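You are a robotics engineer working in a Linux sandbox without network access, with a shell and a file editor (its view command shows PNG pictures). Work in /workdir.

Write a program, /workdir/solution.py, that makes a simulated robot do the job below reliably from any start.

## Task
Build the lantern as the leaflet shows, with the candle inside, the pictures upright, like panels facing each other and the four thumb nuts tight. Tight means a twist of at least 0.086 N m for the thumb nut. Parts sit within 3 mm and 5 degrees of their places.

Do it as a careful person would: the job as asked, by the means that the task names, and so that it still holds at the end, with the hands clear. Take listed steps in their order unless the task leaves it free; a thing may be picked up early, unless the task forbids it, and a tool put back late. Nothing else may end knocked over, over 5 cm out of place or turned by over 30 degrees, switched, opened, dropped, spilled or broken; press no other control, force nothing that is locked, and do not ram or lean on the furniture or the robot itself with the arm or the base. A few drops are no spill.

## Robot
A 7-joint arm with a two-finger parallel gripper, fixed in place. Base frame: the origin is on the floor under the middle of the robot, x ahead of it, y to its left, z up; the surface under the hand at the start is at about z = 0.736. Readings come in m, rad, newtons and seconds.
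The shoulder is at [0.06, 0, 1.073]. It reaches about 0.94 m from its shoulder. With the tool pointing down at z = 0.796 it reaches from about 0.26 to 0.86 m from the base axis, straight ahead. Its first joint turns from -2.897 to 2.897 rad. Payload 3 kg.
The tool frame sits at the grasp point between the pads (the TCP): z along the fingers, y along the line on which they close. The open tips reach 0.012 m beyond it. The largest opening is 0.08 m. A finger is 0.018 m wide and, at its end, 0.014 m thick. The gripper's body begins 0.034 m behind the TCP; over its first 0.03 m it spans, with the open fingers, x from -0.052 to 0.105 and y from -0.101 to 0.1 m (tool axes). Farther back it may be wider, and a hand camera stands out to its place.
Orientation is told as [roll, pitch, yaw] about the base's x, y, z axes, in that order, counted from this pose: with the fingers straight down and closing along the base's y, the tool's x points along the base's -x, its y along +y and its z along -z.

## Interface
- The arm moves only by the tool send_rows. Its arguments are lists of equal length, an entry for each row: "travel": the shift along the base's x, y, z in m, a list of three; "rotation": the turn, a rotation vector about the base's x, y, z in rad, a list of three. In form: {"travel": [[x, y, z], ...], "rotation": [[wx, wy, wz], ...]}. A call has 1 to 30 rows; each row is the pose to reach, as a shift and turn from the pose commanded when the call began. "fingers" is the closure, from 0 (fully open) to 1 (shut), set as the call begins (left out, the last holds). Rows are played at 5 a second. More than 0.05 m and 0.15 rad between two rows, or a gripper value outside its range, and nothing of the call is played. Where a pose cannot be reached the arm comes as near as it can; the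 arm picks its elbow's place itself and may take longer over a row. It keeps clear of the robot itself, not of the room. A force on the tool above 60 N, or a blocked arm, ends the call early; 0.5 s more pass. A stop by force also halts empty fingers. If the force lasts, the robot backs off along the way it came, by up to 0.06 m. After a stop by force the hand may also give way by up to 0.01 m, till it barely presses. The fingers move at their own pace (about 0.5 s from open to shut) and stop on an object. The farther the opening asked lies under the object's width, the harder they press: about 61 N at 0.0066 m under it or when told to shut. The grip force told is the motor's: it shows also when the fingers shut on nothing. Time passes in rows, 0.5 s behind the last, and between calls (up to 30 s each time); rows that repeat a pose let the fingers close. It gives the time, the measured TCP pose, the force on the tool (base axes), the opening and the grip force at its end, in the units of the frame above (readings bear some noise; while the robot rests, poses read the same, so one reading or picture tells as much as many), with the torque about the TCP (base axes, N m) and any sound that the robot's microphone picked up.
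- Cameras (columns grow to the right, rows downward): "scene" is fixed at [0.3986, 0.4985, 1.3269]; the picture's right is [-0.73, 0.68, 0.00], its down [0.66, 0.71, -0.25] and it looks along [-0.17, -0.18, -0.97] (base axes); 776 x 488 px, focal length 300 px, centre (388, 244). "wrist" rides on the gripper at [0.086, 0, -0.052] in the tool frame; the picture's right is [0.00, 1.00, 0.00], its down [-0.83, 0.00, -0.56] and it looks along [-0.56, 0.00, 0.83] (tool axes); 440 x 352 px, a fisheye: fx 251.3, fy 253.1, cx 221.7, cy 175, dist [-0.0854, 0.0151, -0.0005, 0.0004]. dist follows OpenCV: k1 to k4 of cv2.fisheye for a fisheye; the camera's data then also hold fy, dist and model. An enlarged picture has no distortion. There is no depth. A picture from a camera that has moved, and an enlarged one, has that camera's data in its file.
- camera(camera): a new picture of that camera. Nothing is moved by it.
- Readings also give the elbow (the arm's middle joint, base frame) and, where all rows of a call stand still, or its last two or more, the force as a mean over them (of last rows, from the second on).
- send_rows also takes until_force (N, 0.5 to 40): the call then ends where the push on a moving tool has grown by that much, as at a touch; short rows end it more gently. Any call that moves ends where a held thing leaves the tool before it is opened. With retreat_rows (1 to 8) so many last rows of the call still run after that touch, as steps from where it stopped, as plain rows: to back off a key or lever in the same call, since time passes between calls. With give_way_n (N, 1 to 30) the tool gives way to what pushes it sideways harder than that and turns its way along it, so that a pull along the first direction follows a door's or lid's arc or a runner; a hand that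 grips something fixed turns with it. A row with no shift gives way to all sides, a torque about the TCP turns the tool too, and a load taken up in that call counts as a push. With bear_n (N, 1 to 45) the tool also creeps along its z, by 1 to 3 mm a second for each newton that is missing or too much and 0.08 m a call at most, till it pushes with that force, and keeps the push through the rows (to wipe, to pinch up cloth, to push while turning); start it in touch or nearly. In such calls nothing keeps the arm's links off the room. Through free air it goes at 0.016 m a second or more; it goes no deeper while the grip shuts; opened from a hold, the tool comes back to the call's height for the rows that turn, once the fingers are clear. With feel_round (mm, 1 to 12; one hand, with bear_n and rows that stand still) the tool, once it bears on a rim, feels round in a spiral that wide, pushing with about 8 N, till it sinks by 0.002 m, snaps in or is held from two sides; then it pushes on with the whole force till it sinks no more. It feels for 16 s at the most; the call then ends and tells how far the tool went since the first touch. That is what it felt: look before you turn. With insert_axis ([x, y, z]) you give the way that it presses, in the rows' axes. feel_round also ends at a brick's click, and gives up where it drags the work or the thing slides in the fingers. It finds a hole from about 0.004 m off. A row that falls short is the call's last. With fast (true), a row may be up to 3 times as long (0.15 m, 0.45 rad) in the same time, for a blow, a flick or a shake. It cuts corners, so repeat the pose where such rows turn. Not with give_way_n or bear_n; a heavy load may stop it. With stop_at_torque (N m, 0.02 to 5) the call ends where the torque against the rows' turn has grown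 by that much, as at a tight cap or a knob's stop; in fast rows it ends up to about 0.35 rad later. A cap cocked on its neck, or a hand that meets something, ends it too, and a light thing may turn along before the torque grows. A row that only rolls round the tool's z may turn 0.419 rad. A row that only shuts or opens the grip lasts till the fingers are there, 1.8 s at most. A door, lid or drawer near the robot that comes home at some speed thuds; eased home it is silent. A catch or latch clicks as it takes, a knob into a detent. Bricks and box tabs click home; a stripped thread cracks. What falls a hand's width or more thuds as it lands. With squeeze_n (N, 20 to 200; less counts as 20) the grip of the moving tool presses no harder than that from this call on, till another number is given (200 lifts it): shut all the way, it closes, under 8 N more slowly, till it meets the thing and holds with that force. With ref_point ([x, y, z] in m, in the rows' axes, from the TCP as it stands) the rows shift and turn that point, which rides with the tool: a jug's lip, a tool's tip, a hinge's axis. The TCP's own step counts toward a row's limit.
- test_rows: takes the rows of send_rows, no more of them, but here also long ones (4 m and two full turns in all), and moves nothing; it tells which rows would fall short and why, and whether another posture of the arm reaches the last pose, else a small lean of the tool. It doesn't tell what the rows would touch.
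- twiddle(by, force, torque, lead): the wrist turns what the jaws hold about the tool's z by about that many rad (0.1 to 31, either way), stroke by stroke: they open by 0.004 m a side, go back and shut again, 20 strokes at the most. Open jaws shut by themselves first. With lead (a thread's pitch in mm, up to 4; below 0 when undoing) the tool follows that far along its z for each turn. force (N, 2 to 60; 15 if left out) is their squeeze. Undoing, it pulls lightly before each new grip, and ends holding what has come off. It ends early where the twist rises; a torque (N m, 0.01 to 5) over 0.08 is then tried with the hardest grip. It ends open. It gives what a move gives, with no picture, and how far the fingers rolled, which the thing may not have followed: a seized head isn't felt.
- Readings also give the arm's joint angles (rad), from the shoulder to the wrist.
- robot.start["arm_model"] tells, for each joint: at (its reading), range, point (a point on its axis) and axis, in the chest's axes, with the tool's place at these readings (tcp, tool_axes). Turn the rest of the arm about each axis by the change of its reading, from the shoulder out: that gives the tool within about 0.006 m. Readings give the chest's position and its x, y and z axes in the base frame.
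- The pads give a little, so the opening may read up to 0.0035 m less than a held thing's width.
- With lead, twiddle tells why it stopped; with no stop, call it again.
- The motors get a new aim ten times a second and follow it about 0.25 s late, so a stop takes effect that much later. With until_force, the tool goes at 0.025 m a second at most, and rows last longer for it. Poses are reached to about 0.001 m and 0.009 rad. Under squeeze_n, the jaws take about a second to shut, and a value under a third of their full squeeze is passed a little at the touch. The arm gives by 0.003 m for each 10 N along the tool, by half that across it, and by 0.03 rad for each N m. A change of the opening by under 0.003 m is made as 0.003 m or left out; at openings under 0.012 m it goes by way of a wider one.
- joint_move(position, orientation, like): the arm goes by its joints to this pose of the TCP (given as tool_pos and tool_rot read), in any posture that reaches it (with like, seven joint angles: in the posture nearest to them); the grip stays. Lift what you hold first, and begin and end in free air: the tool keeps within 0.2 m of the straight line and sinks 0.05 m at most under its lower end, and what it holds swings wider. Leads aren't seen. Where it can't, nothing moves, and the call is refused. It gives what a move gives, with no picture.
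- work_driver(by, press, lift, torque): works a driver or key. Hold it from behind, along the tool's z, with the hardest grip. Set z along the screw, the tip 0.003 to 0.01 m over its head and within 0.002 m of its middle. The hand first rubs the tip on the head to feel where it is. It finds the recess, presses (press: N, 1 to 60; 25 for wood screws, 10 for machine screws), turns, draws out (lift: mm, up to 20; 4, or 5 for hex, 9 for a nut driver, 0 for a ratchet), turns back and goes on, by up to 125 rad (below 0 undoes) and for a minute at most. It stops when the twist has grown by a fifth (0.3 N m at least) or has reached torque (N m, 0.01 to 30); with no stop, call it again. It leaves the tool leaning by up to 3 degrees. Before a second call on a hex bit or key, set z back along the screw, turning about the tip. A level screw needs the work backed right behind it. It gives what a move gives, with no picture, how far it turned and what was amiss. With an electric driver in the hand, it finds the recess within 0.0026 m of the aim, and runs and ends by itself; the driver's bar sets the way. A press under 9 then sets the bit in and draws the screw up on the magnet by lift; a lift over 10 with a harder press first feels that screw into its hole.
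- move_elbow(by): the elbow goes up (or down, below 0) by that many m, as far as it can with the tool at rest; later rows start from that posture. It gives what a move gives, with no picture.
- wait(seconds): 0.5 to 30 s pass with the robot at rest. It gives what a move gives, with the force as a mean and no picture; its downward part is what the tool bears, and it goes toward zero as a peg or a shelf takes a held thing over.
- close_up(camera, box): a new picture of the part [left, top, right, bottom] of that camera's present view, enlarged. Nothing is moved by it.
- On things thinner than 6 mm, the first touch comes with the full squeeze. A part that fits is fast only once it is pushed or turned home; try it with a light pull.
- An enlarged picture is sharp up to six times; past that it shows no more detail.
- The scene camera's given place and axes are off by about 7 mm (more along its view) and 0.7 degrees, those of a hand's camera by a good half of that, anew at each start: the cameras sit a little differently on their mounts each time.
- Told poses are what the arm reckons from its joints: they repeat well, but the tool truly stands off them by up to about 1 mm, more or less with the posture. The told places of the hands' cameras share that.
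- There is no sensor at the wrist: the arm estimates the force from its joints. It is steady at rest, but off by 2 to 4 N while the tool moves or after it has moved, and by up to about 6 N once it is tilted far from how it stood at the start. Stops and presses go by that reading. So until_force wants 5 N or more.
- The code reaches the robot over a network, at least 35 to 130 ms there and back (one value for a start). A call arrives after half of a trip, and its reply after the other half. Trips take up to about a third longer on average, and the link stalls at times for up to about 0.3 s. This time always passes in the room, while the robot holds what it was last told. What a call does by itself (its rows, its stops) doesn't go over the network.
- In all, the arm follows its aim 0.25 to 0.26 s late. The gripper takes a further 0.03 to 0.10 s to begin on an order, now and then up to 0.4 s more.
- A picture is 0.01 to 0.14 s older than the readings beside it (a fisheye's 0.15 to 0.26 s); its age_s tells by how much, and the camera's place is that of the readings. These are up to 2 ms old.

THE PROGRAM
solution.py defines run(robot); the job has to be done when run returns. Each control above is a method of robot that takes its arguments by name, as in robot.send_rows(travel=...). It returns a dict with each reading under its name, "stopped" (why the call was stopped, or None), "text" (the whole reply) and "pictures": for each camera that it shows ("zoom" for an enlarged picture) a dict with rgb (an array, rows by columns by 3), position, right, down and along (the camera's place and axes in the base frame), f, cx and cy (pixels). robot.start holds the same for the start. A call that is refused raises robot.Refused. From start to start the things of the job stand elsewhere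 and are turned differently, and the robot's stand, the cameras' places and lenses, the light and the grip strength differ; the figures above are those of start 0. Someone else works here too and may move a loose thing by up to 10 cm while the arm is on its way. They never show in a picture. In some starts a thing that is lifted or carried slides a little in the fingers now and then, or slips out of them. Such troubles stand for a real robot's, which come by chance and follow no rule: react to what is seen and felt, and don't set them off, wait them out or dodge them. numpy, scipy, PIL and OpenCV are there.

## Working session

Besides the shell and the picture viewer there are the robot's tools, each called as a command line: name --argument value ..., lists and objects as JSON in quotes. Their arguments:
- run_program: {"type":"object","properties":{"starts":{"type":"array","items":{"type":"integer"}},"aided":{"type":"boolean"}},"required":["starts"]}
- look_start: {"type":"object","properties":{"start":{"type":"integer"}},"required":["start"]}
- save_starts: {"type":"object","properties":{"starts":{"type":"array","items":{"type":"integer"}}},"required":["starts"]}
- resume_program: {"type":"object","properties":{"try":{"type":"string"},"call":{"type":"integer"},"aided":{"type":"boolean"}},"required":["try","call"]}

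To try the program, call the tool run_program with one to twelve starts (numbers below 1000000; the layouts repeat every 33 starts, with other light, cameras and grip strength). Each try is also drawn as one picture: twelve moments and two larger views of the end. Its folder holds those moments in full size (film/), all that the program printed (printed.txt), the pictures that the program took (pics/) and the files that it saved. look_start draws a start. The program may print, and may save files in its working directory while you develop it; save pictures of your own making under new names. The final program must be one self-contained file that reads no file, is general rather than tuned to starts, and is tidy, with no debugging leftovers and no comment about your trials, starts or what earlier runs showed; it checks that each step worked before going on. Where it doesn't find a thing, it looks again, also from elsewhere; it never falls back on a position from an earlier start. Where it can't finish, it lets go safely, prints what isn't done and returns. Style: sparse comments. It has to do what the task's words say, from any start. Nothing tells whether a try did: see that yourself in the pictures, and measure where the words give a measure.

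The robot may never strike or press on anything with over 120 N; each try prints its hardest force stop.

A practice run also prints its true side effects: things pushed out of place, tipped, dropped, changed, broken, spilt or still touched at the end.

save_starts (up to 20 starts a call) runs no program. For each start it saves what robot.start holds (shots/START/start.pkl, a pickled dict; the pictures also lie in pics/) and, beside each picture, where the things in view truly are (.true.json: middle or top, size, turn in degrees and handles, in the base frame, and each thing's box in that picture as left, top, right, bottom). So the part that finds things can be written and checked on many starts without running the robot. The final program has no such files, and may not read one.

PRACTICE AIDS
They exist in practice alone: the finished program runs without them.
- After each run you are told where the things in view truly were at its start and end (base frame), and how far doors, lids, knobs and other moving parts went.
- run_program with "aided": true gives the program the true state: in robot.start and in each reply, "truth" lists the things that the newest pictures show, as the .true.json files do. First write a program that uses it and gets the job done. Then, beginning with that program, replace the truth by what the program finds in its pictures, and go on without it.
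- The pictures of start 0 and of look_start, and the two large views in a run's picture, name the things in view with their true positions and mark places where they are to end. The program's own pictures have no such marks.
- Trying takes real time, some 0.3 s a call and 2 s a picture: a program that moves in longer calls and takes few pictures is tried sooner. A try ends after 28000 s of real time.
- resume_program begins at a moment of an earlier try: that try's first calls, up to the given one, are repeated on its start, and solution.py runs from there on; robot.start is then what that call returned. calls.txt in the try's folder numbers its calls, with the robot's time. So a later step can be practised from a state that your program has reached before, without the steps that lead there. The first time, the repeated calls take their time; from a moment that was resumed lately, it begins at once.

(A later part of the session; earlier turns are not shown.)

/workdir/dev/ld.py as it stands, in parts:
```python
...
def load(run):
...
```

```bash
cd /workdir && ls runs | tail -15 && ls runs/057_start2000 && cmp solution.py dev/solution_057.py && echo same && for i in 0 1 2 3 4 5 6 7 8 9; do d=runs/057_start200$i; echo "$d calls=$(wc -l < $d/calls.txt) printed: $(cat $d/printed.txt | tr '\n' '|')"; done; head -5 runs/057_start2001/calls.txt
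```

```text
056_start1238
056_start1242
056_start1247
056_start1250
056_start1252
057_start2000
057_start2001
057_start2002
057_start2003
057_start2004
057_start2005
057_start2006
057_start2007
057_start2008
057_start2009
calls.txt
film
film.png
pics
printed.txt
solution.py
same
runs/057_start2000 calls=937 printed: The lantern is built and its four nuts are tight.|
runs/057_start2001 calls=1055 printed: The lantern is built and its four nuts are tight.|
runs/057_start2002 calls=813 printed: The lantern is built and its four nuts are tight.|
runs/057_start2003 calls=902 printed: The lantern is built and its four nuts are tight.|
runs/057_start2004 calls=993 printed: The lantern is built and its four nuts are tight.|
runs/057_start2005 calls=907 printed: The lantern is built and its four nuts are tight.|
runs/057_start2006 calls=902 printed: The lantern is built and its four nuts are tight.|
runs/057_start2007 calls=908 printed: The lantern is built and its four nuts are tight.|
runs/057_start2008 calls=917 printed: The lantern is built and its four nuts are tight.|
runs/057_start2009 calls=927 printed: The lantern is built and its four nuts are tight.|
1 1.2 s send_rows
2 3.4 s send_rows
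3 8.2 s send_rows
4 8.3 s close_up
5 12.1 s send_rows
```

View /workdir/runs/057_start2001/film.png

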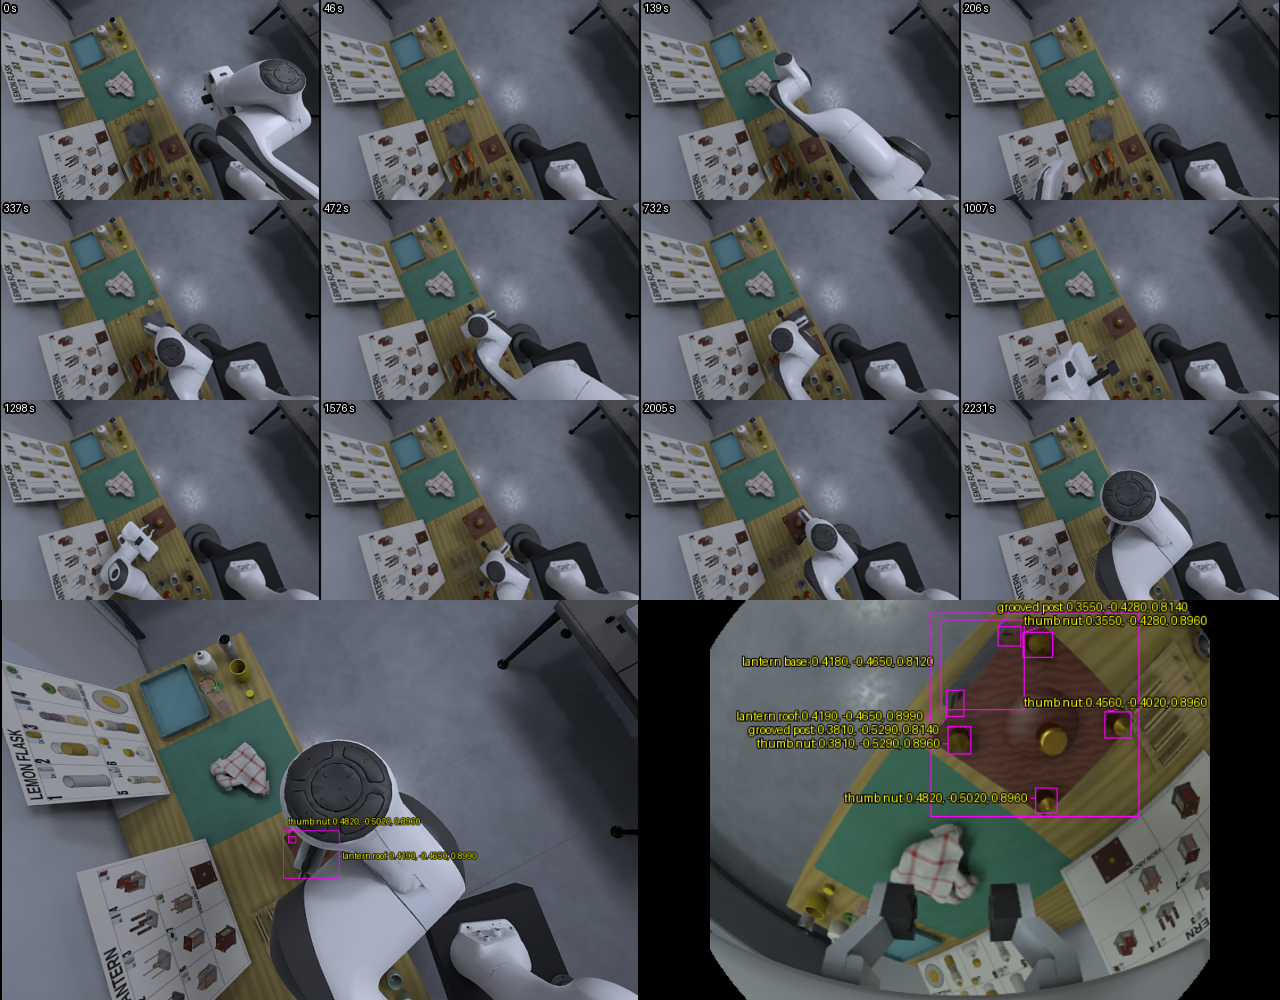

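```bash
cd /workdir && ls runs/057_start2001/film; ls runs/057_start2001/pics | wc -l; ls runs/057_start2001/pics | tail -5; for i in 0 1 2 3 4 5 6 7 8 9; do d=runs/057_start200$i; echo "$d: $(awk '{print $4}' $d/calls.txt | sort | uniq -c | tr '\n' ' ') last $(tail -1 $d/calls.txt)"; done; awk 'NF>4' runs/057_start2001/calls.txt | head -40
```

```text
00_0s.png
01_46s.png
02_139s.png
03_206s.png
04_337s.png
05_472s.png
06_732s.png
07_1007s.png
08_1298s.png
09_1576s.png
10_2005s.png
11_2231s.png
956
994_zoom.png
996_zoom.json
996_zoom.png
998_zoom.json
998_zoom.png
runs/057_start2000:     413 close_up       7 joint_move       1 move_elbow     502 send_rows      14 twiddle  last 937 2075.6 s send_rows
runs/057_start2001:     476 close_up       9 joint_move       4 move_elbow     549 send_rows      17 twiddle  last 1055 2231.1 s send_rows
runs/057_start2002:     368 close_up       6 joint_move     423 send_rows      16 twiddle  last 813 1806.2 s send_rows
runs/057_start2003:     424 close_up      10 joint_move       6 move_elbow     440 send_rows      22 twiddle  last 902 1986.9 s send_rows
runs/057_start2004:     445 close_up       9 joint_move       1 move_elbow     522 send_rows      16 twiddle  last 993 2138.4 s send_rows
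runs/057_start2005:     404 close_up       6 joint_move       7 move_elbow     475 send_rows      15 twiddle  last 907 1936.4 s send_rows
runs/057_start2006:     404 close_up      12 joint_move       1 move_elbow     467 send_rows      18 twiddle  last 902 1927.2 s send_rows
runs/057_start2007:     418 close_up       8 joint_move     463 send_rows      19 twiddle  last 908 2010.8 s send_rows
runs/057_start2008:     422 close_up      10 joint_move       1 move_elbow     468 send_rows      16 twiddle  last 917 2101.2 s send_rows
runs/057_start2009:     404 close_up      10 joint_move       1 move_elbow     496 send_rows      16 twiddle  last 927 2066.9 s send_rows
```

```bash
cd /workdir && cat runs/057_start2001/pics/998_zoom.json; echo; wc -l src/*.py; sed -n '/^class Builder/,$p' solution.py
```

```text
{"position": [0.3854, -0.4535, 0.9516], "right": [-0.0001, 1.0, -0.0025], "down": [0.827, 0.0015, 0.5622], "along": [0.5622, -0.002, -0.8269], "f": 1340.2, "cx": 229.4, "cy": 302.7, "age_s": 0.211}
  115 src/10_geom.py
  328 src/20_arm.py
  212 src/25_fit.py
  115 src/27_parts.py
   53 src/30_calib.py
   81 src/35_hunt.py
  134 src/40_room.py
  306 src/45_scene.py
  291 src/50_hand.py
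   78 src/55_site.py
  293 src/60_build.py
 2006 total
class Builder:
    def __init__(self, arm, scene):
        self.arm, self.scene, self.hand = arm, scene, Hand(arm, scene)

    def measure_base(self, spots=(), spins=(0,), enough=LIKELY):
        """Measures the base anew; it may have turned about the tool by any of these angles."""
        arm, scene, base = self.arm, self.scene, self.scene.base
        views = [arm.look(base.corners)] + [arm.look(base.pose.out(spot), 0.025) for spot in spots]
        guesses = [base.pose.turned(UP * angle, arm.tool.p) for angle in spins]
        play, pivot = 0.002 * (base.shape is BASE), base.pose.into(arm.tool.p)
        for reach in (1, 3):
            free = freedoms(0.005 * reach, 0.005 * reach, play, play, play, 0.05 * reach)
            pose, share = best_of(fit(base.shape, guess, views, free, scene.shapes(base), pivot) for guess in guesses)
            if share > SURE:
                break
        if share < enough:
            raise Trouble(f"the {base.name} is not where it was")
        scene.move(base, pose)

    def measure_stud(self, top):
        view = self.arm.look(top, 0.015)
        pose, share = fit(STUD, Pose(top), [view], freedoms(0.0015, 0.0015), self.scene.shapes(self.scene.base))
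        return pose.p if share > LIKELY else top

    def measure_grooves(self, place):
        """The pose of a panel whose edges lie in the grooves of the two posts next to that place."""
        mouths = []
        for end in place.out(PANEL_HALF * [[1, 0, 0], [-1, 0, 0]]):
            post = min(self.scene.posts, key=lambda p: norm(p.pose.p - end))
            view, free = self.arm.look(post.pose.out(UP * POST_LENGTH), 0.024), freedoms(0.002, 0.002, rz=0.08)
            pose, share = fit(POST, post.pose, [view], free, self.scene.shapes(post), step=0.0008)
            if share < LIKELY:
                raise Trouble("a post is not in its place")
            post.pose = pose
            mouths.append(min(pose.out(circle(0.0085, POST_LENGTH, 4)), key=lambda mouth: norm(mouth - place.p)))
        return upright(np.mean(mouths, 0), bearing(mouths[0] - mouths[1])).at_height(place.p[2])

    def target(self, slot):
        """Where the held part must go, from new pictures of the part and its place."""
        hand, base = self.hand, self.scene.base
        shape = hand.held.shape
        entry = GATES[shape][0]
        hover, spots = (base.pose @ slot @ hand.grip.inv()).raised(entry + 0.014), [slot.p + UP * entry]
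        if shape is ROOF:
            hover = hover.shifted(-0.04 * hover.R[:, 0])
            spots = sorted(RODS + UP * ROD_TOP, key=lambda rod: norm(base.pose.out(rod) - hover.out(MOUNT.p)))[:2]
        hand.travel(hover)
        hand.sense_grip()
        self.measure_base(spots)
        if shape is PANEL:
            return self.measure_grooves(base.pose @ slot)
        mouth = base.pose.out(slot.p + UP * entry)
        return upright(self.measure_stud(mouth) if shape is NUT else mouth, (base.pose @ slot).yaw).raised(-entry)

    def insert(self, things, slots):
        """Brings one of these things into one of these equivalent poses on the base and holds it there."""
        arm, hand, base, gates = self.arm, self.hand, self.scene.base, GATES[things[0].shape]
        loose = [thing for thing in things if thing.host is not base]
        if not loose:
            raise Trouble(f"no {things[0].name} is left")
        slot = base.pose.inv() @ hand.take_one(loose, [base.pose @ slot for slot in slots], gates[0] + 0.016)
        if hand.held.shape is NUT:
            tool = base.pose @ slot @ hand.grip.inv()
            slot = slot.turned(UP * (middle_yaw(tool.p) + HALF_ROLL - yaw_and_lean(tool)[0]))
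        for _ in range(3):
            goal = self.target(slot)
            if strain(self.scene.room(hand.held), goal @ hand.grip.inv(), arm.opening, gates[0]) == np.inf:
                break
            short = hand.slide_in(goal, gates)
            if not short:
                hand.held.pose = base.pose @ slot
                return hand.held
            hand.lift(gates[0] + 0.014 - short)
        hand.put_away()
        raise Trouble(f"a {things[0].name} does not go in")

    def occupant(self, things, slot, tolerance):
        place = (self.scene.base.pose @ slot).out(things[0].shape.middle)
        return next((t for t in things if t.standing and norm(t.middle - place) < tolerance), None)

    def install(self, things, slots):
        thing, base = self.occupant(things, slots[0], 0.002), self.scene.base
        if thing:
            thing.host = base
            return
        thing = self.insert(things, slots)
        self.hand.let_go()
        self.hand.lift(0.04)
        thing.host, view, free = base, self.arm.look(thing.corners), freedoms(0.0015, 0.0015, rz=0.02)
        for _ in range(2):
            pose, share = fit(thing.shape, thing.pose, [view], free, self.scene.shapes(thing))
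            if share > LIKELY and norm(pose.p - thing.pose.p) < 0.0025:
                return
            with contextlib.suppress(Trouble):
                self.measure_base()
        thing.host = None
        raise Trouble(f"the {thing.name} does not sit right")

    def centre_on(self, nut):
        """Puts the open jaws round a nut on its stud, and tells its height over the roof."""
        arm, base = self.arm, self.scene.base
        if arm.opening < WIDTH[NUT] or norm((arm.tool.p - nut.pose.out(UP * GRIP_HEIGHT[NUT])) * [1, 1, 0.4]) > 0.006:
            arm.open_to(WIDTH[NUT] + SLACK)
            self.hand.travel(tool_pose(nut.pose.out(UP * 0.05), middle_yaw(nut.pose.p)))
        pose, share = fit(NUT, nut.pose.raised(-0.002), [arm.look(nut.corners, 0.012)], freedoms(0.004, 0.004, 0.005))
        if share < STILL_THERE:
            nut.host = None
            raise Trouble("a nut is not on its stud")
        self.scene.move(base, base.pose.shifted((pose.p - nut.pose.p) * [1, 1, 0]))
        arm.align(tool_pose(pose.out(UP * GRIP_HEIGHT[NUT]), yaw_and_lean(arm.aim)[0]), tolerance=0.0006)
        return base.pose.into(pose.p)[2] - ROOF_TOP

    def run_down(self, nut):
        arm = self.arm
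        for force in (20, 20, 20, 25, 25, 30, 30):
            turns = self.centre_on(nut) / PITCH
            if not arm.twiddle(np.clip(2 * np.pi * turns + 5, 5, 24), force, SEAT_TORQUE, PITCH):
                continue
            if self.centre_on(nut) < SEATED:
                return
            arm.twiddle(-7, 30, 0.3, PITCH)
        raise Trouble("a nut does not run down")

    def start_thread(self, slots):
        """Sets a nut on its stud and rolls it into the thread before the jaws first open."""
        arm, nut = self.arm, self.insert(self.scene.nuts, slots)
        for drop in (PITCH, 0):
            arm.play([arm.aim.turned(-UP * angle, nut.pose.p).raised(-drop) for angle in np.linspace(0, HALF_ROLL, 18)])
        self.hand.let_go()
        return nut

    def screw_on(self, rod):
        slots = [upright(rod + UP * (ROOF_TOP + THREAD), yaw) for yaw in TURNS]
        nut = self.occupant(self.scene.nuts, slots[0], 0.008) or self.start_thread(slots)
        nut.host = self.scene.base
        self.run_down(nut)
        self.hand.lift(0.04)

    def tighten(self, nut):
        """Proves that the nut resists, then ends on a forward turn, as a stop by torque eases it a little."""
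        arm, base = self.arm, self.scene.base
        for _ in range(12):
            self.centre_on(nut)
            yaw, reached = base.pose.yaw, arm.twiddle(0.2, 60, TIGHT_TORQUE, PITCH)
            self.measure_base(spins=np.linspace(0, -0.3, 4), enough=STILL_THERE)
            if reached or wrap(yaw - base.pose.yaw) > 0.12:
                if self.centre_on(nut) > SEATED:
                    self.run_down(nut)
                arm.wrench()
                self.measure_base(spins=np.linspace(0, -0.4, 5), enough=STILL_THERE)
                return self.hand.lift(0.04)
        raise Trouble("a nut does not come tight")

    def make_room(self, things):
        """Moves small things away that would be hard to take when their turn comes."""
        while things:
            things = [t for t in things if t.stray and hemmed_in(self.scene.later_room(t), t)]
            moved = self.hand.move_one(things)
            things = [t for t in things if moved and t is not moved]

    def handles(self):
        """The base can be taken by a bare rod, and by the roof's knob once nuts hold it."""
        scene = self.scene
        if scene.base.shape is LANTERN:
            return [np.zeros(3)] if sum(nut.host is scene.base for nut in scene.nuts) > 1 else []
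        return [rod for rod in RODS if not self.occupant(scene.posts, Pose(rod + UP * SEAT), 0.01)]

    def pull_base(self, site):
        """Slides the base one step, as it is too heavy for a weak grip, and tells whether there was one to make."""
        hand, base = self.hand, self.scene.base
        for handle, step in pulls_toward(self.scene, site, self.handles()):
            grips = [(grip.shifted(handle), cost) for grip, cost in top_grips(base.shape, 0.4)]
            plan = hand.plan(base, grips, [(base.pose.shifted(step), 0)])
            if plan:
                hand.take(base, plan[0])
                made = hand.drag(step)
                self.scene.move(base, dragged(base.pose, handle, made))
                self.measure_base(spins=np.linspace(-0.2, 0.2, 5))
                if norm(made - step) > 0.015:
                    raise Trouble(f"the {base.name} does not slide")
                return True
        return False

    def bring_base(self):
        scene = self.scene
        for may_park in (True, False):
            scene.site = choose_site(scene, may_park) if self.handles() else None
            if not scene.site:
                return
            self.make_room(scene.things)
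            for _ in range(14):
                if not self.pull_base(scene.site):
                    break
        scene.site = None

    def steps(self):
        scene = self.scene
        yield "base", self.bring_base, ()
        yield "candle", self.install, ([scene.candle], [upright(UP * SEAT, yaw) for yaw in TURNS])
        yield "nuts", self.make_room, (scene.nuts,)
        rods = sorted(RODS, key=lambda rod: -norm(scene.base.pose.out(rod) - SHOULDER))
        for rod in rods:
            yield "posts", self.install, (scene.posts, [upright(rod + UP * SEAT, yaw) for yaw in TURNS[::6]])
        for pair, sides in (scene.panels[:2], TURNS[[0, 12]]), (scene.panels[2:], TURNS[[6, 18]]):
            for side in sides:
                foot = 0.052 * heading(side) + UP * PLATE
                yield "panels", self.install, (pair, [upright(foot, side + QUARTER), upright(foot, side - QUARTER)])
        yield "roof", self.install, ([scene.roof], [upright(UP * POST_TOP, yaw) for yaw in TURNS[::6]])
        yield "roof", scene.close_lantern, ()
        for rod in rods:
            yield "nuts", self.screw_on, (rod,)
        for nut in scene.nuts:
            yield "nuts", self.tighten, (nut,)

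    def free_hand(self):
        arm, hand = self.arm, self.hand
        arm.aim = arm.locate()
        if hand.held in (None, self.scene.base) and arm.reply["finger_force"] > 3:
            hand.let_go()
        arm.move(arm.aim.raised(0.02), rest=4)
        if hand.held and arm.opening < WIDTH[hand.held.shape] / 2:
            self.scene.move(hand.held, hand.way_back[1])
            hand.let_go()
        if hand.held:
            hand.put_away()

    def recover(self):
        """Looks round, then clears away what has fallen onto the base and stands fallen posts up."""
        scene = self.scene
        self.free_hand()
        scene.look_again()
        for thing in scene.things:
            if thing.stray and thing.shape is POST:
                thing.pose = handier_end(scene.room(thing), thing)
            if thing.stray and not thing.standing and (thing.shape is POST or thing not in scene.beside_base()):
                self.hand.move_one([thing])
        self.bring_base()

    def give_up(self):
        """Lets go of anything held where it is borne, and lifts the hand clear."""
        arm = self.arm
            self.free_hand()
        with contextlib.suppress(arm.robot.Refused):
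            if self.hand.held:
                arm.lower(self.scene.z)
                self.hand.let_go()
            arm.move(arm.aim.at_height(self.scene.z + 0.3))

    def attempt(self, action, arguments):
        """Tries a step, with a new look round after each trouble, and tells the last trouble if it can't be done."""
        troubles, self.hand.dead_ends = [], 0
        while len(troubles) < 9 and sum(isinstance(trouble, Lost) for trouble in troubles) < 3:
            self.hand.doubts = len(troubles)
            try:
                if troubles:
                    self.recover()
                action(*arguments)
                return None
            except Exception as trouble:
                troubles.append(trouble.with_traceback(None))
        return troubles[-1]

    def build(self):
        steps = self.steps()
        for name, action, arguments in steps:
            trouble = self.attempt(action, arguments)
            if trouble:
                print(f"Not done: {', '.join(dict.fromkeys([name] + [step[0] for step in steps]))} ({trouble}).")
                return self.give_up()
        self.hand.lift(0.12)
        print("The lantern is built and its four nuts are tight.")


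def run(robot):
    arm = Arm(robot)
    for _ in range(3):
        try:
            arm.open_to(0.08)
            scene = Scene(arm)
        except Exception as trouble:
            reason = trouble
        else:
            return Builder(arm, scene).build()
    print(f"Not done: the whole lantern ({reason}).")
```

```bash
cd /workdir && cat src/45_scene.py
```

```text
# ---------------------------------------------------------------- what stands where

SURE, LIKELY, STILL_THERE, FAINT = 0.55, 0.46, 0.38, 0.31
EYE_HEIGHT = 0.43


class Thing:
    def __init__(self, name, shape, pose, host=None):
        self.name, self.shape, self.pose, self.host = name, shape, pose, host

    @property
    def standing(self):
        return self.pose.tilt < 0.3

    @property
    def stray(self):
        """A small part that may be moved about until its turn comes."""
        return not self.host and (self.shape in (NUT, CANDLE) or self.shape is POST and not self.standing)

    @property
    def middle(self):
        return self.pose.out(self.shape.middle)

    @property
    def corners(self):
        return self.pose.out(self.shape.corners)


def on_its_side(shape, tilt=QUARTER):
    pose = Pose(-shape.middle).turned([tilt, 0, 0], np.zeros(3))
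    return pose.raised(-pose.out(shape.corners)[:, 2].min())


RESTS = {RACK: [(Pose(), 2 * np.pi)],
         BASE: [(Pose(), QUARTER)],
         ROOF: [(Pose(), QUARTER)],
         LANTERN: [(Pose(), QUARTER)],
         NUT: [(on_its_side(NUT), 2 * np.pi), (Pose(), 0.01), (on_its_side(NUT, ON_CONE), 2 * np.pi)],
         CANDLE: [(Pose(), 0.01), (on_its_side(CANDLE), 2 * np.pi)],
         POST: [(on_its_side(POST), np.pi), (Pose(), QUARTER)],
         PANEL: [(on_its_side(PANEL), np.pi)]}


def sliding(shape, pose, distance, dz=0.0):
    """The freedoms of a thing that rests on a level surface."""
    standing = pose.tilt < 0.3
    hinges = pose.R.T[:{POST: 2, PANEL: 1}.get(shape, 0) * standing]
    spin = min(0.3, distance / norm((pose.out(shape.corners) - pose.out(shape.middle))[:, :2]).max())
    if standing and shape in (NUT, CANDLE):
        spin = 0
    return np.vstack([freedoms(distance, distance, dz, rz=spin), turning(hinges, 0.03)])


def red_spots(view, z, grey, ratio):
    """Areas and places of the patches in a picture where red outweighs the other colours by that ratio."""
    red, green, blue = np.moveaxis((view.smooth + 3) / grey, -1, 0)
    mask = np.uint8((red > ratio * np.maximum(green, blue)) & (red > 0.35))
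    mask = cv2.morphologyEx(mask, cv2.MORPH_CLOSE, np.ones((15, 15)))
    _, _, stats, middles = cv2.connectedComponentsWithStats(mask)
    spots = view.on_level(middles[1:], z)
    areas = stats[1:, cv2.CC_STAT_AREA] * (view.eye.into(spots)[:, 2] / view.f) ** 2
    return [(area, spot) for area, spot in zip(areas, spots) if area > 0.0005 and norm(spot - SHOULDER) < 1]


def colour_at(points, views, others=()):
    colours = [view.colours(points[in_sight(view, points, others)]) for view in views]
    return np.median(np.vstack(colours + [np.ones(3)]), 0)


def finger_colour(view):
    """The fingers are grey, so they show the colour cast."""
    points = grid([0.0105], view.opening / 2 + np.array([0.018, 0.021]), [-0.02, -0.016, -0.012])
    return np.median(view.in_hand().colours(np.vstack([points, points * [1, -1, 1]])), 0) + 1


def camera_over(place, yaw, pitch):
    tool = tool_pose([0, 0, 0], yaw, heading(yaw + QUARTER) * pitch)
    tool = tool.shifted(place - tool.out(MOUNT.p))
    outward, distance = heading(bearing(tool.p - SHOULDER)), norm((tool.p - SHOULDER)[:2])
    return within_reach(tool.shifted(outward * (0.02 + max(0, 0.38 - distance)))).shifted(-0.02 * outward)


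def camera_facing(point, place, pitch):
    middle = middle_yaw(place)
    return camera_over(place, middle + np.clip(wrap(bearing(point - place) - middle), -2.5, 2.5), pitch)


class Scene:
    VIEWPOINTS = [(-0.21, -0.16, 0.1), (-0.19, 0.13, 0.1), (0.05, 0.2, 0.1),
                  (0.22, 0.11, 0.1), (0.19, -0.16, 0.1), (0, -0.06, 0.3)]
    TILES = [(45, 25, 235, 215), (208, 25, 398, 215), (125, 140, 319, 325)]

    def __init__(self, arm):
        self.arm, self.z, self.things, self.site = arm, 0.736, [], None
        rack, views = self.find_rack()
        self.middle, self.facing = rack.out([0.11, -0.1, 0]), rack.yaw
        self.chart = Chart(self.middle, 0.48)
        self.views = views = views + self.survey(self.middle)
        arm.open_to(0.016)
        arm.glide(arm.aim)
        arm.correction, points = calibrate(views, arm.look(arm.tool.out([0.009, 0, 0.002]), 0.028))
        for view in views:
            view.eye = view.told @ arm.correction
        for _ in range(2):
            guesses = hunt(FULL_RACK, Pose(), 2 * np.pi, views, self.chart, self.z, 3)
            fits = [fit(FULL_RACK, at, views, sliding(RACK, at, 0.006, 0.012), step=0.002, tries=2) for at in guesses]
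            rack, share = best_of(fits)
            if share < FAINT:
                raise Trouble("the rack is not where it was")
            self.z = rack.p[2]
        self.rack = self.add("rack", RACK, rack)
        self.posts = [self.add("post", POST, rack @ place, self.rack) for place in RACK_POSTS]
        self.panels = [self.add("panel", PANEL, rack @ place, self.rack) for place in RACK_PANELS]
        for part in self.posts + self.panels:
            part.pose = self.match(part, part.pose, 0.003)[0]
        face = grid([-0.03, 0.03], [0], [0.09, 0.1, 0.11])
        self.panels.sort(key=lambda p: np.divide(*colour_at(p.pose.out(face), views, self.shapes(p))[1::-1]))
        self.base, self.roof, self.candle = self.add("base", BASE), self.add("roof", ROOF), self.add("candle", CANDLE)
        self.nuts = [self.add("nut", NUT) for _ in RODS]
        for group in [self.base], [self.roof], [self.candle], self.nuts:
            self.find(group, self.middle)
            self.z = self.base.pose.p[2]
        self.inland, clutter = table_and_clutter(self.chart, views, self.z + 0.006, self.shapes())
        self.fixed = leaflet_heights(self.chart, points, rack)
        self.fixed[large_parts(clutter & (self.fixed == 0), 0.0015)] = CLUTTER_HEIGHT

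    def add(self, name, shape, pose=None, host=None):
        self.things.append(Thing(name, shape, pose, host))
        return self.things[-1]

    def move(self, thing, pose):
        for other in self.things:
            if other.host is thing:
                other.pose = pose @ thing.pose.inv() @ other.pose
        thing.pose = pose

    def close_lantern(self):
        """With its roof on, the lantern counts as one thing."""
        self.things = [thing for thing in self.things if thing.host is not self.base]
        self.base.name, self.base.shape = "lantern", LANTERN

    def beside_base(self):
        return [t for t in self.things if t is not self.rack and np.abs(self.base.pose.into(t.middle)[:2]).max() > 0.07]

    def shapes(self, *without):
        return [(thing.shape, thing.pose) for thing in self.things if thing.pose and thing not in without]

    def room(self, *without):
        carried = [thing for thing in self.things if thing.host and thing.host in without]
        return Room(self.chart, self.z, self.fixed, self.shapes(*without, *carried))

    def later_room(self, thing):
        """The room as it will be when this thing's turn comes, with the base's way to its site blocked."""
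        site = self.site or self.base.pose
        shapes = self.shapes(thing, self.base) + [(BASE, site)]
        if thing.shape is NUT:
            shapes = [(other.shape, other.pose) for other in self.nuts + [self.rack] if other is not thing]
            shapes += [(LANTERN, site)] + [(NUT, site @ Pose(rod + UP * ROOF_TOP)) for rod in RODS]
        way = [(SLAB, Pose(place, site.R)) for place in np.linspace(self.base.pose.p, site.p, 5)[1:]]
        return Room(self.chart, self.z, self.fixed, shapes + way)

    def free_spots(self, thing):
        """Open places on the table, each with a cost."""
        steps, radius = np.arange(-0.3, 0.31, 0.01), norm(thing.shape.corners[:, :2]).max() + 0.02
        places = grid(self.middle[0] + steps, self.middle[1] + steps, [self.z])
        gap = self.chart.read(np.minimum(self.room(thing).gaps, self.later_room(thing).gaps), places)
        inland = self.chart.read(self.inland, places)
        cost = 0.02 / np.clip(gap, 0.01, 0.07) + 0.04 / np.clip(inland, 0.01, 0.12) + norm(places - thing.middle)
        cost += 8 * np.maximum(0, norm((places - SHOULDER)[:, :2]) - 0.74)
        cost += 4 * np.maximum(0, 0.2 - norm(places - (self.site or self.base.pose).p))
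        cost[np.minimum(gap, inland) < radius] = 99
        spots, least = [], cost.min()
        while len(spots) < 70 and cost.min() < 99:
            spots.append((places[cost.argmin()], cost.min() - least))
            cost[norm(places - spots[-1][0]) < 0.021] = 99
        return spots

    def stands(self, thing):
        """Places where a thing can be stood; a lying nut needs the height of the fitted roof for that."""
        if thing.shape is NUT and not thing.standing:
            eaves = self.base.pose.out(circle(0.053, ROOF_TOP, 4))
            return [(place, 0) for place in eaves if self.base.shape is LANTERN]
        corners = self.roof.pose.out(SQUARE * 0.044 + UP * ROOF_PLATE)
        return self.free_spots(thing) + [(place, 0.5) for place in corners if thing.shape is CANDLE]

    def find_rack(self):
        """Looks along the table for the red panels, then checks that they stand in the rack."""
        arm, overviews = self.arm, []
        ahead = bearing(arm.tool.p - SHOULDER)
        arm.glide(arm.aim.at_height(self.z + 0.37))
        arm.untwist()
        for sweep, ratio in ([0, 0.7, -0.7], 2.2), ([-1.4, -0.35, 0.35, 1.4], 2), ([], 1.6):
            for yaw in np.clip(ahead + np.array(sweep), -1.9, 1.9):
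                place = SHOULDER + 0.44 * heading(yaw) + 0.02 * UP
                halfway = arm.aim.turned(UP * (yaw - bearing(arm.aim.p - SHOULDER)) / 2, SHOULDER)
                arm.glide(halfway, tool_pose(place, yaw, -0.2 * heading(yaw + QUARTER)))
                overviews.append(arm.shoot([70, 40, 374, 250]))
            self.grey = np.median([finger_colour(view) for view in overviews], 0)
            spots = [spot for view in overviews for spot in red_spots(view, self.z + 0.08, self.grey, ratio)]
            for _, spot in sorted(spots, key=lambda s: -s[0])[:4]:
                views = []
                for yaw in bearing(spot - SHOULDER) + np.array([-0.7, 0.7]):
                    arm.glide(camera_over(spot + 0.36 * UP - 0.17 * heading(yaw), yaw, 0.3))
                    views.append(arm.look(spot, 0.22))
                fits = [fit(FULL_RACK, guess, [view], freedoms(0.008, 0.008, 0.015, rz=0.05), step=0.003, tries=2)
                        for view in views
                        for guess in hunt(FULL_RACK, Pose(), 2 * np.pi, [view], Chart(spot, 0.28), self.z, 12)]
                pose, share = best_of(fits)
                if share > 0.55:
                    return pose, views
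        raise Trouble("the rack was not found")

    def survey(self, middle):
        views, around = [], upright(middle, self.facing).at_height(self.z)
        self.arm.glide(self.arm.aim.at_height(self.z + 0.36))
        for x, y, pitch in self.VIEWPOINTS:
            self.arm.glide(camera_facing(middle, around.out([x, y, EYE_HEIGHT]), pitch))
            views += [self.arm.shoot(tile) for tile in self.TILES]
            self.arm.raise_elbow()
        return views

    def match(self, thing, guess, distance, tries=2, views=None):
        """Fits a thing, with all that it carries, to these views or else to the last survey."""
        others = [(t.shape, guess @ thing.pose.inv() @ t.pose if t.host is thing else t.pose)
                  for t in self.things if t.pose and t is not thing]
        free = sliding(thing.shape, guess, distance, 0.003 * (thing.shape is BASE or bool(views)))
        return fit(thing.shape, guess, views or self.views, free, others, thing.shape.middle, step=0.0018, tries=tries)

    def match_any_turn(self, thing, guess, views=None):
        if thing.shape is NUT and guess.tilt > 0.3:
            turned = [guess.turned(UP * yaw, guess.out(UP * NUT_RADIUS)) for yaw in np.arange(10) * np.pi / 5]
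            return best_of(self.match(thing, pose, 0.005, 1, views) for pose in turned)
        if thing.shape in (BASE, LANTERN, RACK) and thing.pose:
            guess = guess.turned(UP * np.rint(wrap(thing.pose.yaw - guess.yaw) / QUARTER) * QUARTER)
        return self.match(thing, guess, 0.005, 2, views)

    def inspect(self, thing, guess):
        """Fits a doubtful find to enlarged pictures from three sides."""
        middle, views = guess.out(thing.shape.middle), []
        for place in middle * [1, 1, 0] + circle(0.12, self.z + EYE_HEIGHT, 3):
            self.arm.glide(camera_facing(middle, place, 0.3))
            views.append(self.arm.look(guess.out(thing.shape.corners), 0.02))
        return self.match_any_turn(thing, guess, views)

    def looks_like_nut(self, thing, guess):
        spot = guess.out(UP * (NUT_RADIUS if guess.tilt > 0.3 else 0.019))
        colour = colour_at(spot + circle(0.004, 0, 8), self.views, [(self.base.shape, self.base.pose)])
        red, green, blue = colour / self.grey
        return green > 1.55 * blue and 0.45 < green / red < 1.05 and self.match(thing, guess, 0.004, 1)[1] > FAINT

    def sightings(self, thing, resting, period, z):
        """Fitted poses of things like this one in the last survey."""
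        shape, found = thing.shape, []
        for guess in hunt(shape, resting, period, self.views, self.chart, z, 300 if shape is NUT else 6):
            middle = guess.out(shape.middle)
            again = any(share > 0.5 and norm(pose.out(shape.middle) - middle) < 0.014 for pose, share in found)
            known = again or self.taken(middle, thing)
            borne = z == self.z or self.taken([*middle[:2], z - 0.004], thing)
            if borne and not known and (shape is not NUT or self.looks_like_nut(thing, guess)):
                found.append(self.match_any_turn(thing, guess))
        return found

    def taken(self, point, thing):
        others = [t for t in self.things if t.pose and t is not thing and t.host is not thing]
        return any(t.shape.holds(t.pose.into(point), 0.006) for t in others)

    def candidates(self, things):
        """Poses that these like things may have, the likeliest first."""
        levels = [0, BOARD, PLATE, BOARD + SLOT] if things[0].shape in (NUT, CANDLE, POST) else [0]
        if self.base.shape is LANTERN:
            levels = [ROOF_TOP if level == PLATE else level for level in levels]
        found = [self.match(thing, thing.pose, 0.006) for thing in things if thing.pose]
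        for level, (resting, period) in itertools.product(levels, RESTS[things[0].shape]):
            found += self.sightings(things[0], resting, period, self.z + level)
            if sum(share > SURE for _, share in found) >= len(things):
                break
        return sorted(found, key=lambda f: -f[1])

    def find(self, things, near):
        """Locates like things, with new surveys from other places if need be."""
        missing, middle = list(things), things[0].shape.middle
        for place in [None, near + 0.05 * heading(self.facing), *(self.middle + circle(0.14, 0, 3))]:
            if place is not None:
                self.views = self.survey(place)
            for pose, share in self.candidates(missing)[:len(missing) + 3]:
                if missing and FAINT < share < SURE and not self.taken(pose.out(middle), missing[0]):
                    pose, share = self.inspect(missing[0], pose)
                if missing and share > LIKELY and not self.taken(pose.out(middle), missing[0]):
                    missing[0].host = None
                    self.move(missing.pop(0), pose)
            if not missing:
                return
        raise Lost(f"a {missing[0].name} was not found")

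    def look_again(self):
        near = self.arm.tool.p
        self.views = self.survey(self.middle)
        for thing in self.things:
            if thing.host is not self.base:
                pose, share = self.match(thing, thing.pose, 0.006)
                if share > LIKELY:
                    self.move(thing, pose)
                else:
                    self.find([thing], near)
```

```bash
cd /workdir && cat > dev/wide.py <<'E'
import sys, glob, json, os
for d in sorted(glob.glob(f'runs/{sys.argv[1]}_start*')):
    t = {int(l.split()[0]): float(l.split()[1]) for l in open(d + '/calls.txt')}
    js = sorted(glob.glob(d + '/pics/*_zoom.json'), key=lambda p: int(os.path.basename(p).split('_')[0]))
    w = [(int(os.path.basename(p).split('_')[0]), json.load(open(p))) for p in js]
    f0 = w[0][1]['f']
    n = [k for k, j in w if abs(j['f'] - f0) < .5]
    groups = []
    for k in n:
        if groups and k - groups[-1][-1] <= 6: groups[-1].append(k)
        else: groups.append([k])
    print(d, f0, [(g[0], g[-1], len(g)) for g in groups])
E
timeout 100 python3 dev/wide.py 057
```

```text
runs/057_start2000 256.4 [(5, 10, 3)]
runs/057_start2001 256.4 [(5, 10, 3)]
runs/057_start2002 256.4 [(5, 10, 3)]
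runs/057_start2003 256.4 [(5, 10, 3)]
runs/057_start2004 256.4 [(5, 10, 3)]
runs/057_start2005 256.4 [(5, 10, 3)]
runs/057_start2006 256.4 [(5, 10, 3)]
runs/057_start2007 256.4 [(5, 10, 3)]
runs/057_start2008 1340.2 [(5, 5, 1), (59, 69, 4), (76, 87, 6), (97, 102, 3), (110, 121, 6), (131, 135, 3), (143, 152, 5), (162, 168, 4), (176, 187, 6), (197, 201, 3), (210, 229, 10), (243, 247, 3), (257, 261, 3), (274, 278, 3), (288, 298, 6), (311, 315, 3), (325, 333, 5), (347, 351, 3), (361, 367, 4), (377, 381, 3), (389, 395, 4), (403, 411, 4), (421, 423, 2), (431, 435, 3), (444, 477, 13), (485, 489, 3), (497, 497, 1), (504, 512, 4), (519, 521, 2), (531, 535, 3), (544, 588, 16), (595, 629, 10), (638, 642, 3), (650, 698, 17), (791, 795, 3), (808, 812, 3), (821, 837, 6), (844, 844, 1), (853, 857, 3), (867, 901, 14), (909, 915, 3), (926, 932, 3), (943, 951, 4), (962, 969, 3)]
runs/057_start2009 256.4 [(5, 10, 3)]
```

```bash
cd /workdir && cat > dev/wide.py <<'E'
import sys, glob, json, os, collections
for d in sorted(glob.glob(f'runs/{sys.argv[1]}_start*')):
    js = sorted(glob.glob(d + '/pics/*_zoom.json'), key=lambda p: int(os.path.basename(p).split('_')[0]))
    w = [(int(os.path.basename(p).split('_')[0]), json.load(open(p))) for p in js]
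    key = lambda j: (j['f'], j['cx'], j['cy'])
    cnt = collections.Counter(key(j) for _, j in w if j['f'] < 700)
    tiles = {k for k, c in cnt.most_common(3)}
    n = [k for k, j in w if key(j) in tiles]
    groups = []
    for k in n:
        if groups and k - groups[-1][-1] <= 8: groups[-1].append(k)
        else: groups.append([k])
    print(d, len(w), [(g[0], g[-1], len(g)) for g in groups])
E
timeout 100 python3 dev/wide.py 057; ls runs/057_start2008/pics | sort -n | head -12; head -12 runs/057_start2008/calls.txt
```

```text
runs/057_start2000 413 [(20, 48, 18), (380, 403, 18)]
runs/057_start2001 476 [(19, 48, 18), (110, 136, 18), (645, 668, 18)]
runs/057_start2002 368 [(19, 46, 18)]
runs/057_start2003 424 [(20, 47, 18), (563, 587, 18)]
runs/057_start2004 445 [(21, 49, 18), (64, 90, 18)]
runs/057_start2005 404 [(19, 46, 18), (683, 723, 18)]
runs/057_start2006 404 [(21, 47, 18)]
runs/057_start2007 418 [(19, 45, 18), (399, 423, 18)]
runs/057_start2008 422 [(21, 48, 18), (703, 727, 18), (760, 785, 18)]
runs/057_start2009 404 [(19, 45, 18)]
000_scene.json
000_scene.png
000_wrist.json
000_wrist.png
005_zoom.json
005_zoom.png
007_zoom.json
007_zoom.png
009_zoom.json
009_zoom.png
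012_zoom.json
012_zoom.png
1 1.1 s send_rows
2 3.1 s send_rows
3 6.1 s joint_move
4 6.2 s close_up
5 9.1 s send_rows
6 9.2 s close_up
7 10.9 s send_rows
8 11.0 s close_up
9 14.7 s send_rows
10 14.8 s close_up
11 18.0 s send_rows
12 18.0 s close_up
```

```bash
cd /workdir && cat > dev/before.py <<'E'
import sys, glob, os, cv2, numpy as np
rows = []
for a in sys.argv[2:]:
    run, call = a.split(':')
    ps = sorted(glob.glob(f'runs/{run}/pics/*_zoom.png'), key=lambda p: int(os.path.basename(p).split('_')[0]))
    ps = [p for p in ps if int(os.path.basename(p).split('_')[0]) < int(call)][-7:]
    ims = []
    for p in ps:
        im = cv2.resize(cv2.imread(p), (220, 220), interpolation=cv2.INTER_AREA)
        cv2.putText(im, run[-4:] + ':' + os.path.basename(p).split('_')[0], (3, 14), 0, .5, (0, 255, 255), 1)
        ims.append(im)
    rows.append(np.hstack(ims))
cv2.imwrite(sys.argv[1], np.vstack(rows))
E
python3 dev/before.py /tmp/b1.png 057_start2000:380 057_start2001:110 057_start2001:645 057_start2003:563 057_start2004:64; python3 dev/before.py /tmp/b2.png 057_start2005:683 057_start2007:399 057_start2008:703 057_start2008:760
```

```text
(no output)
```

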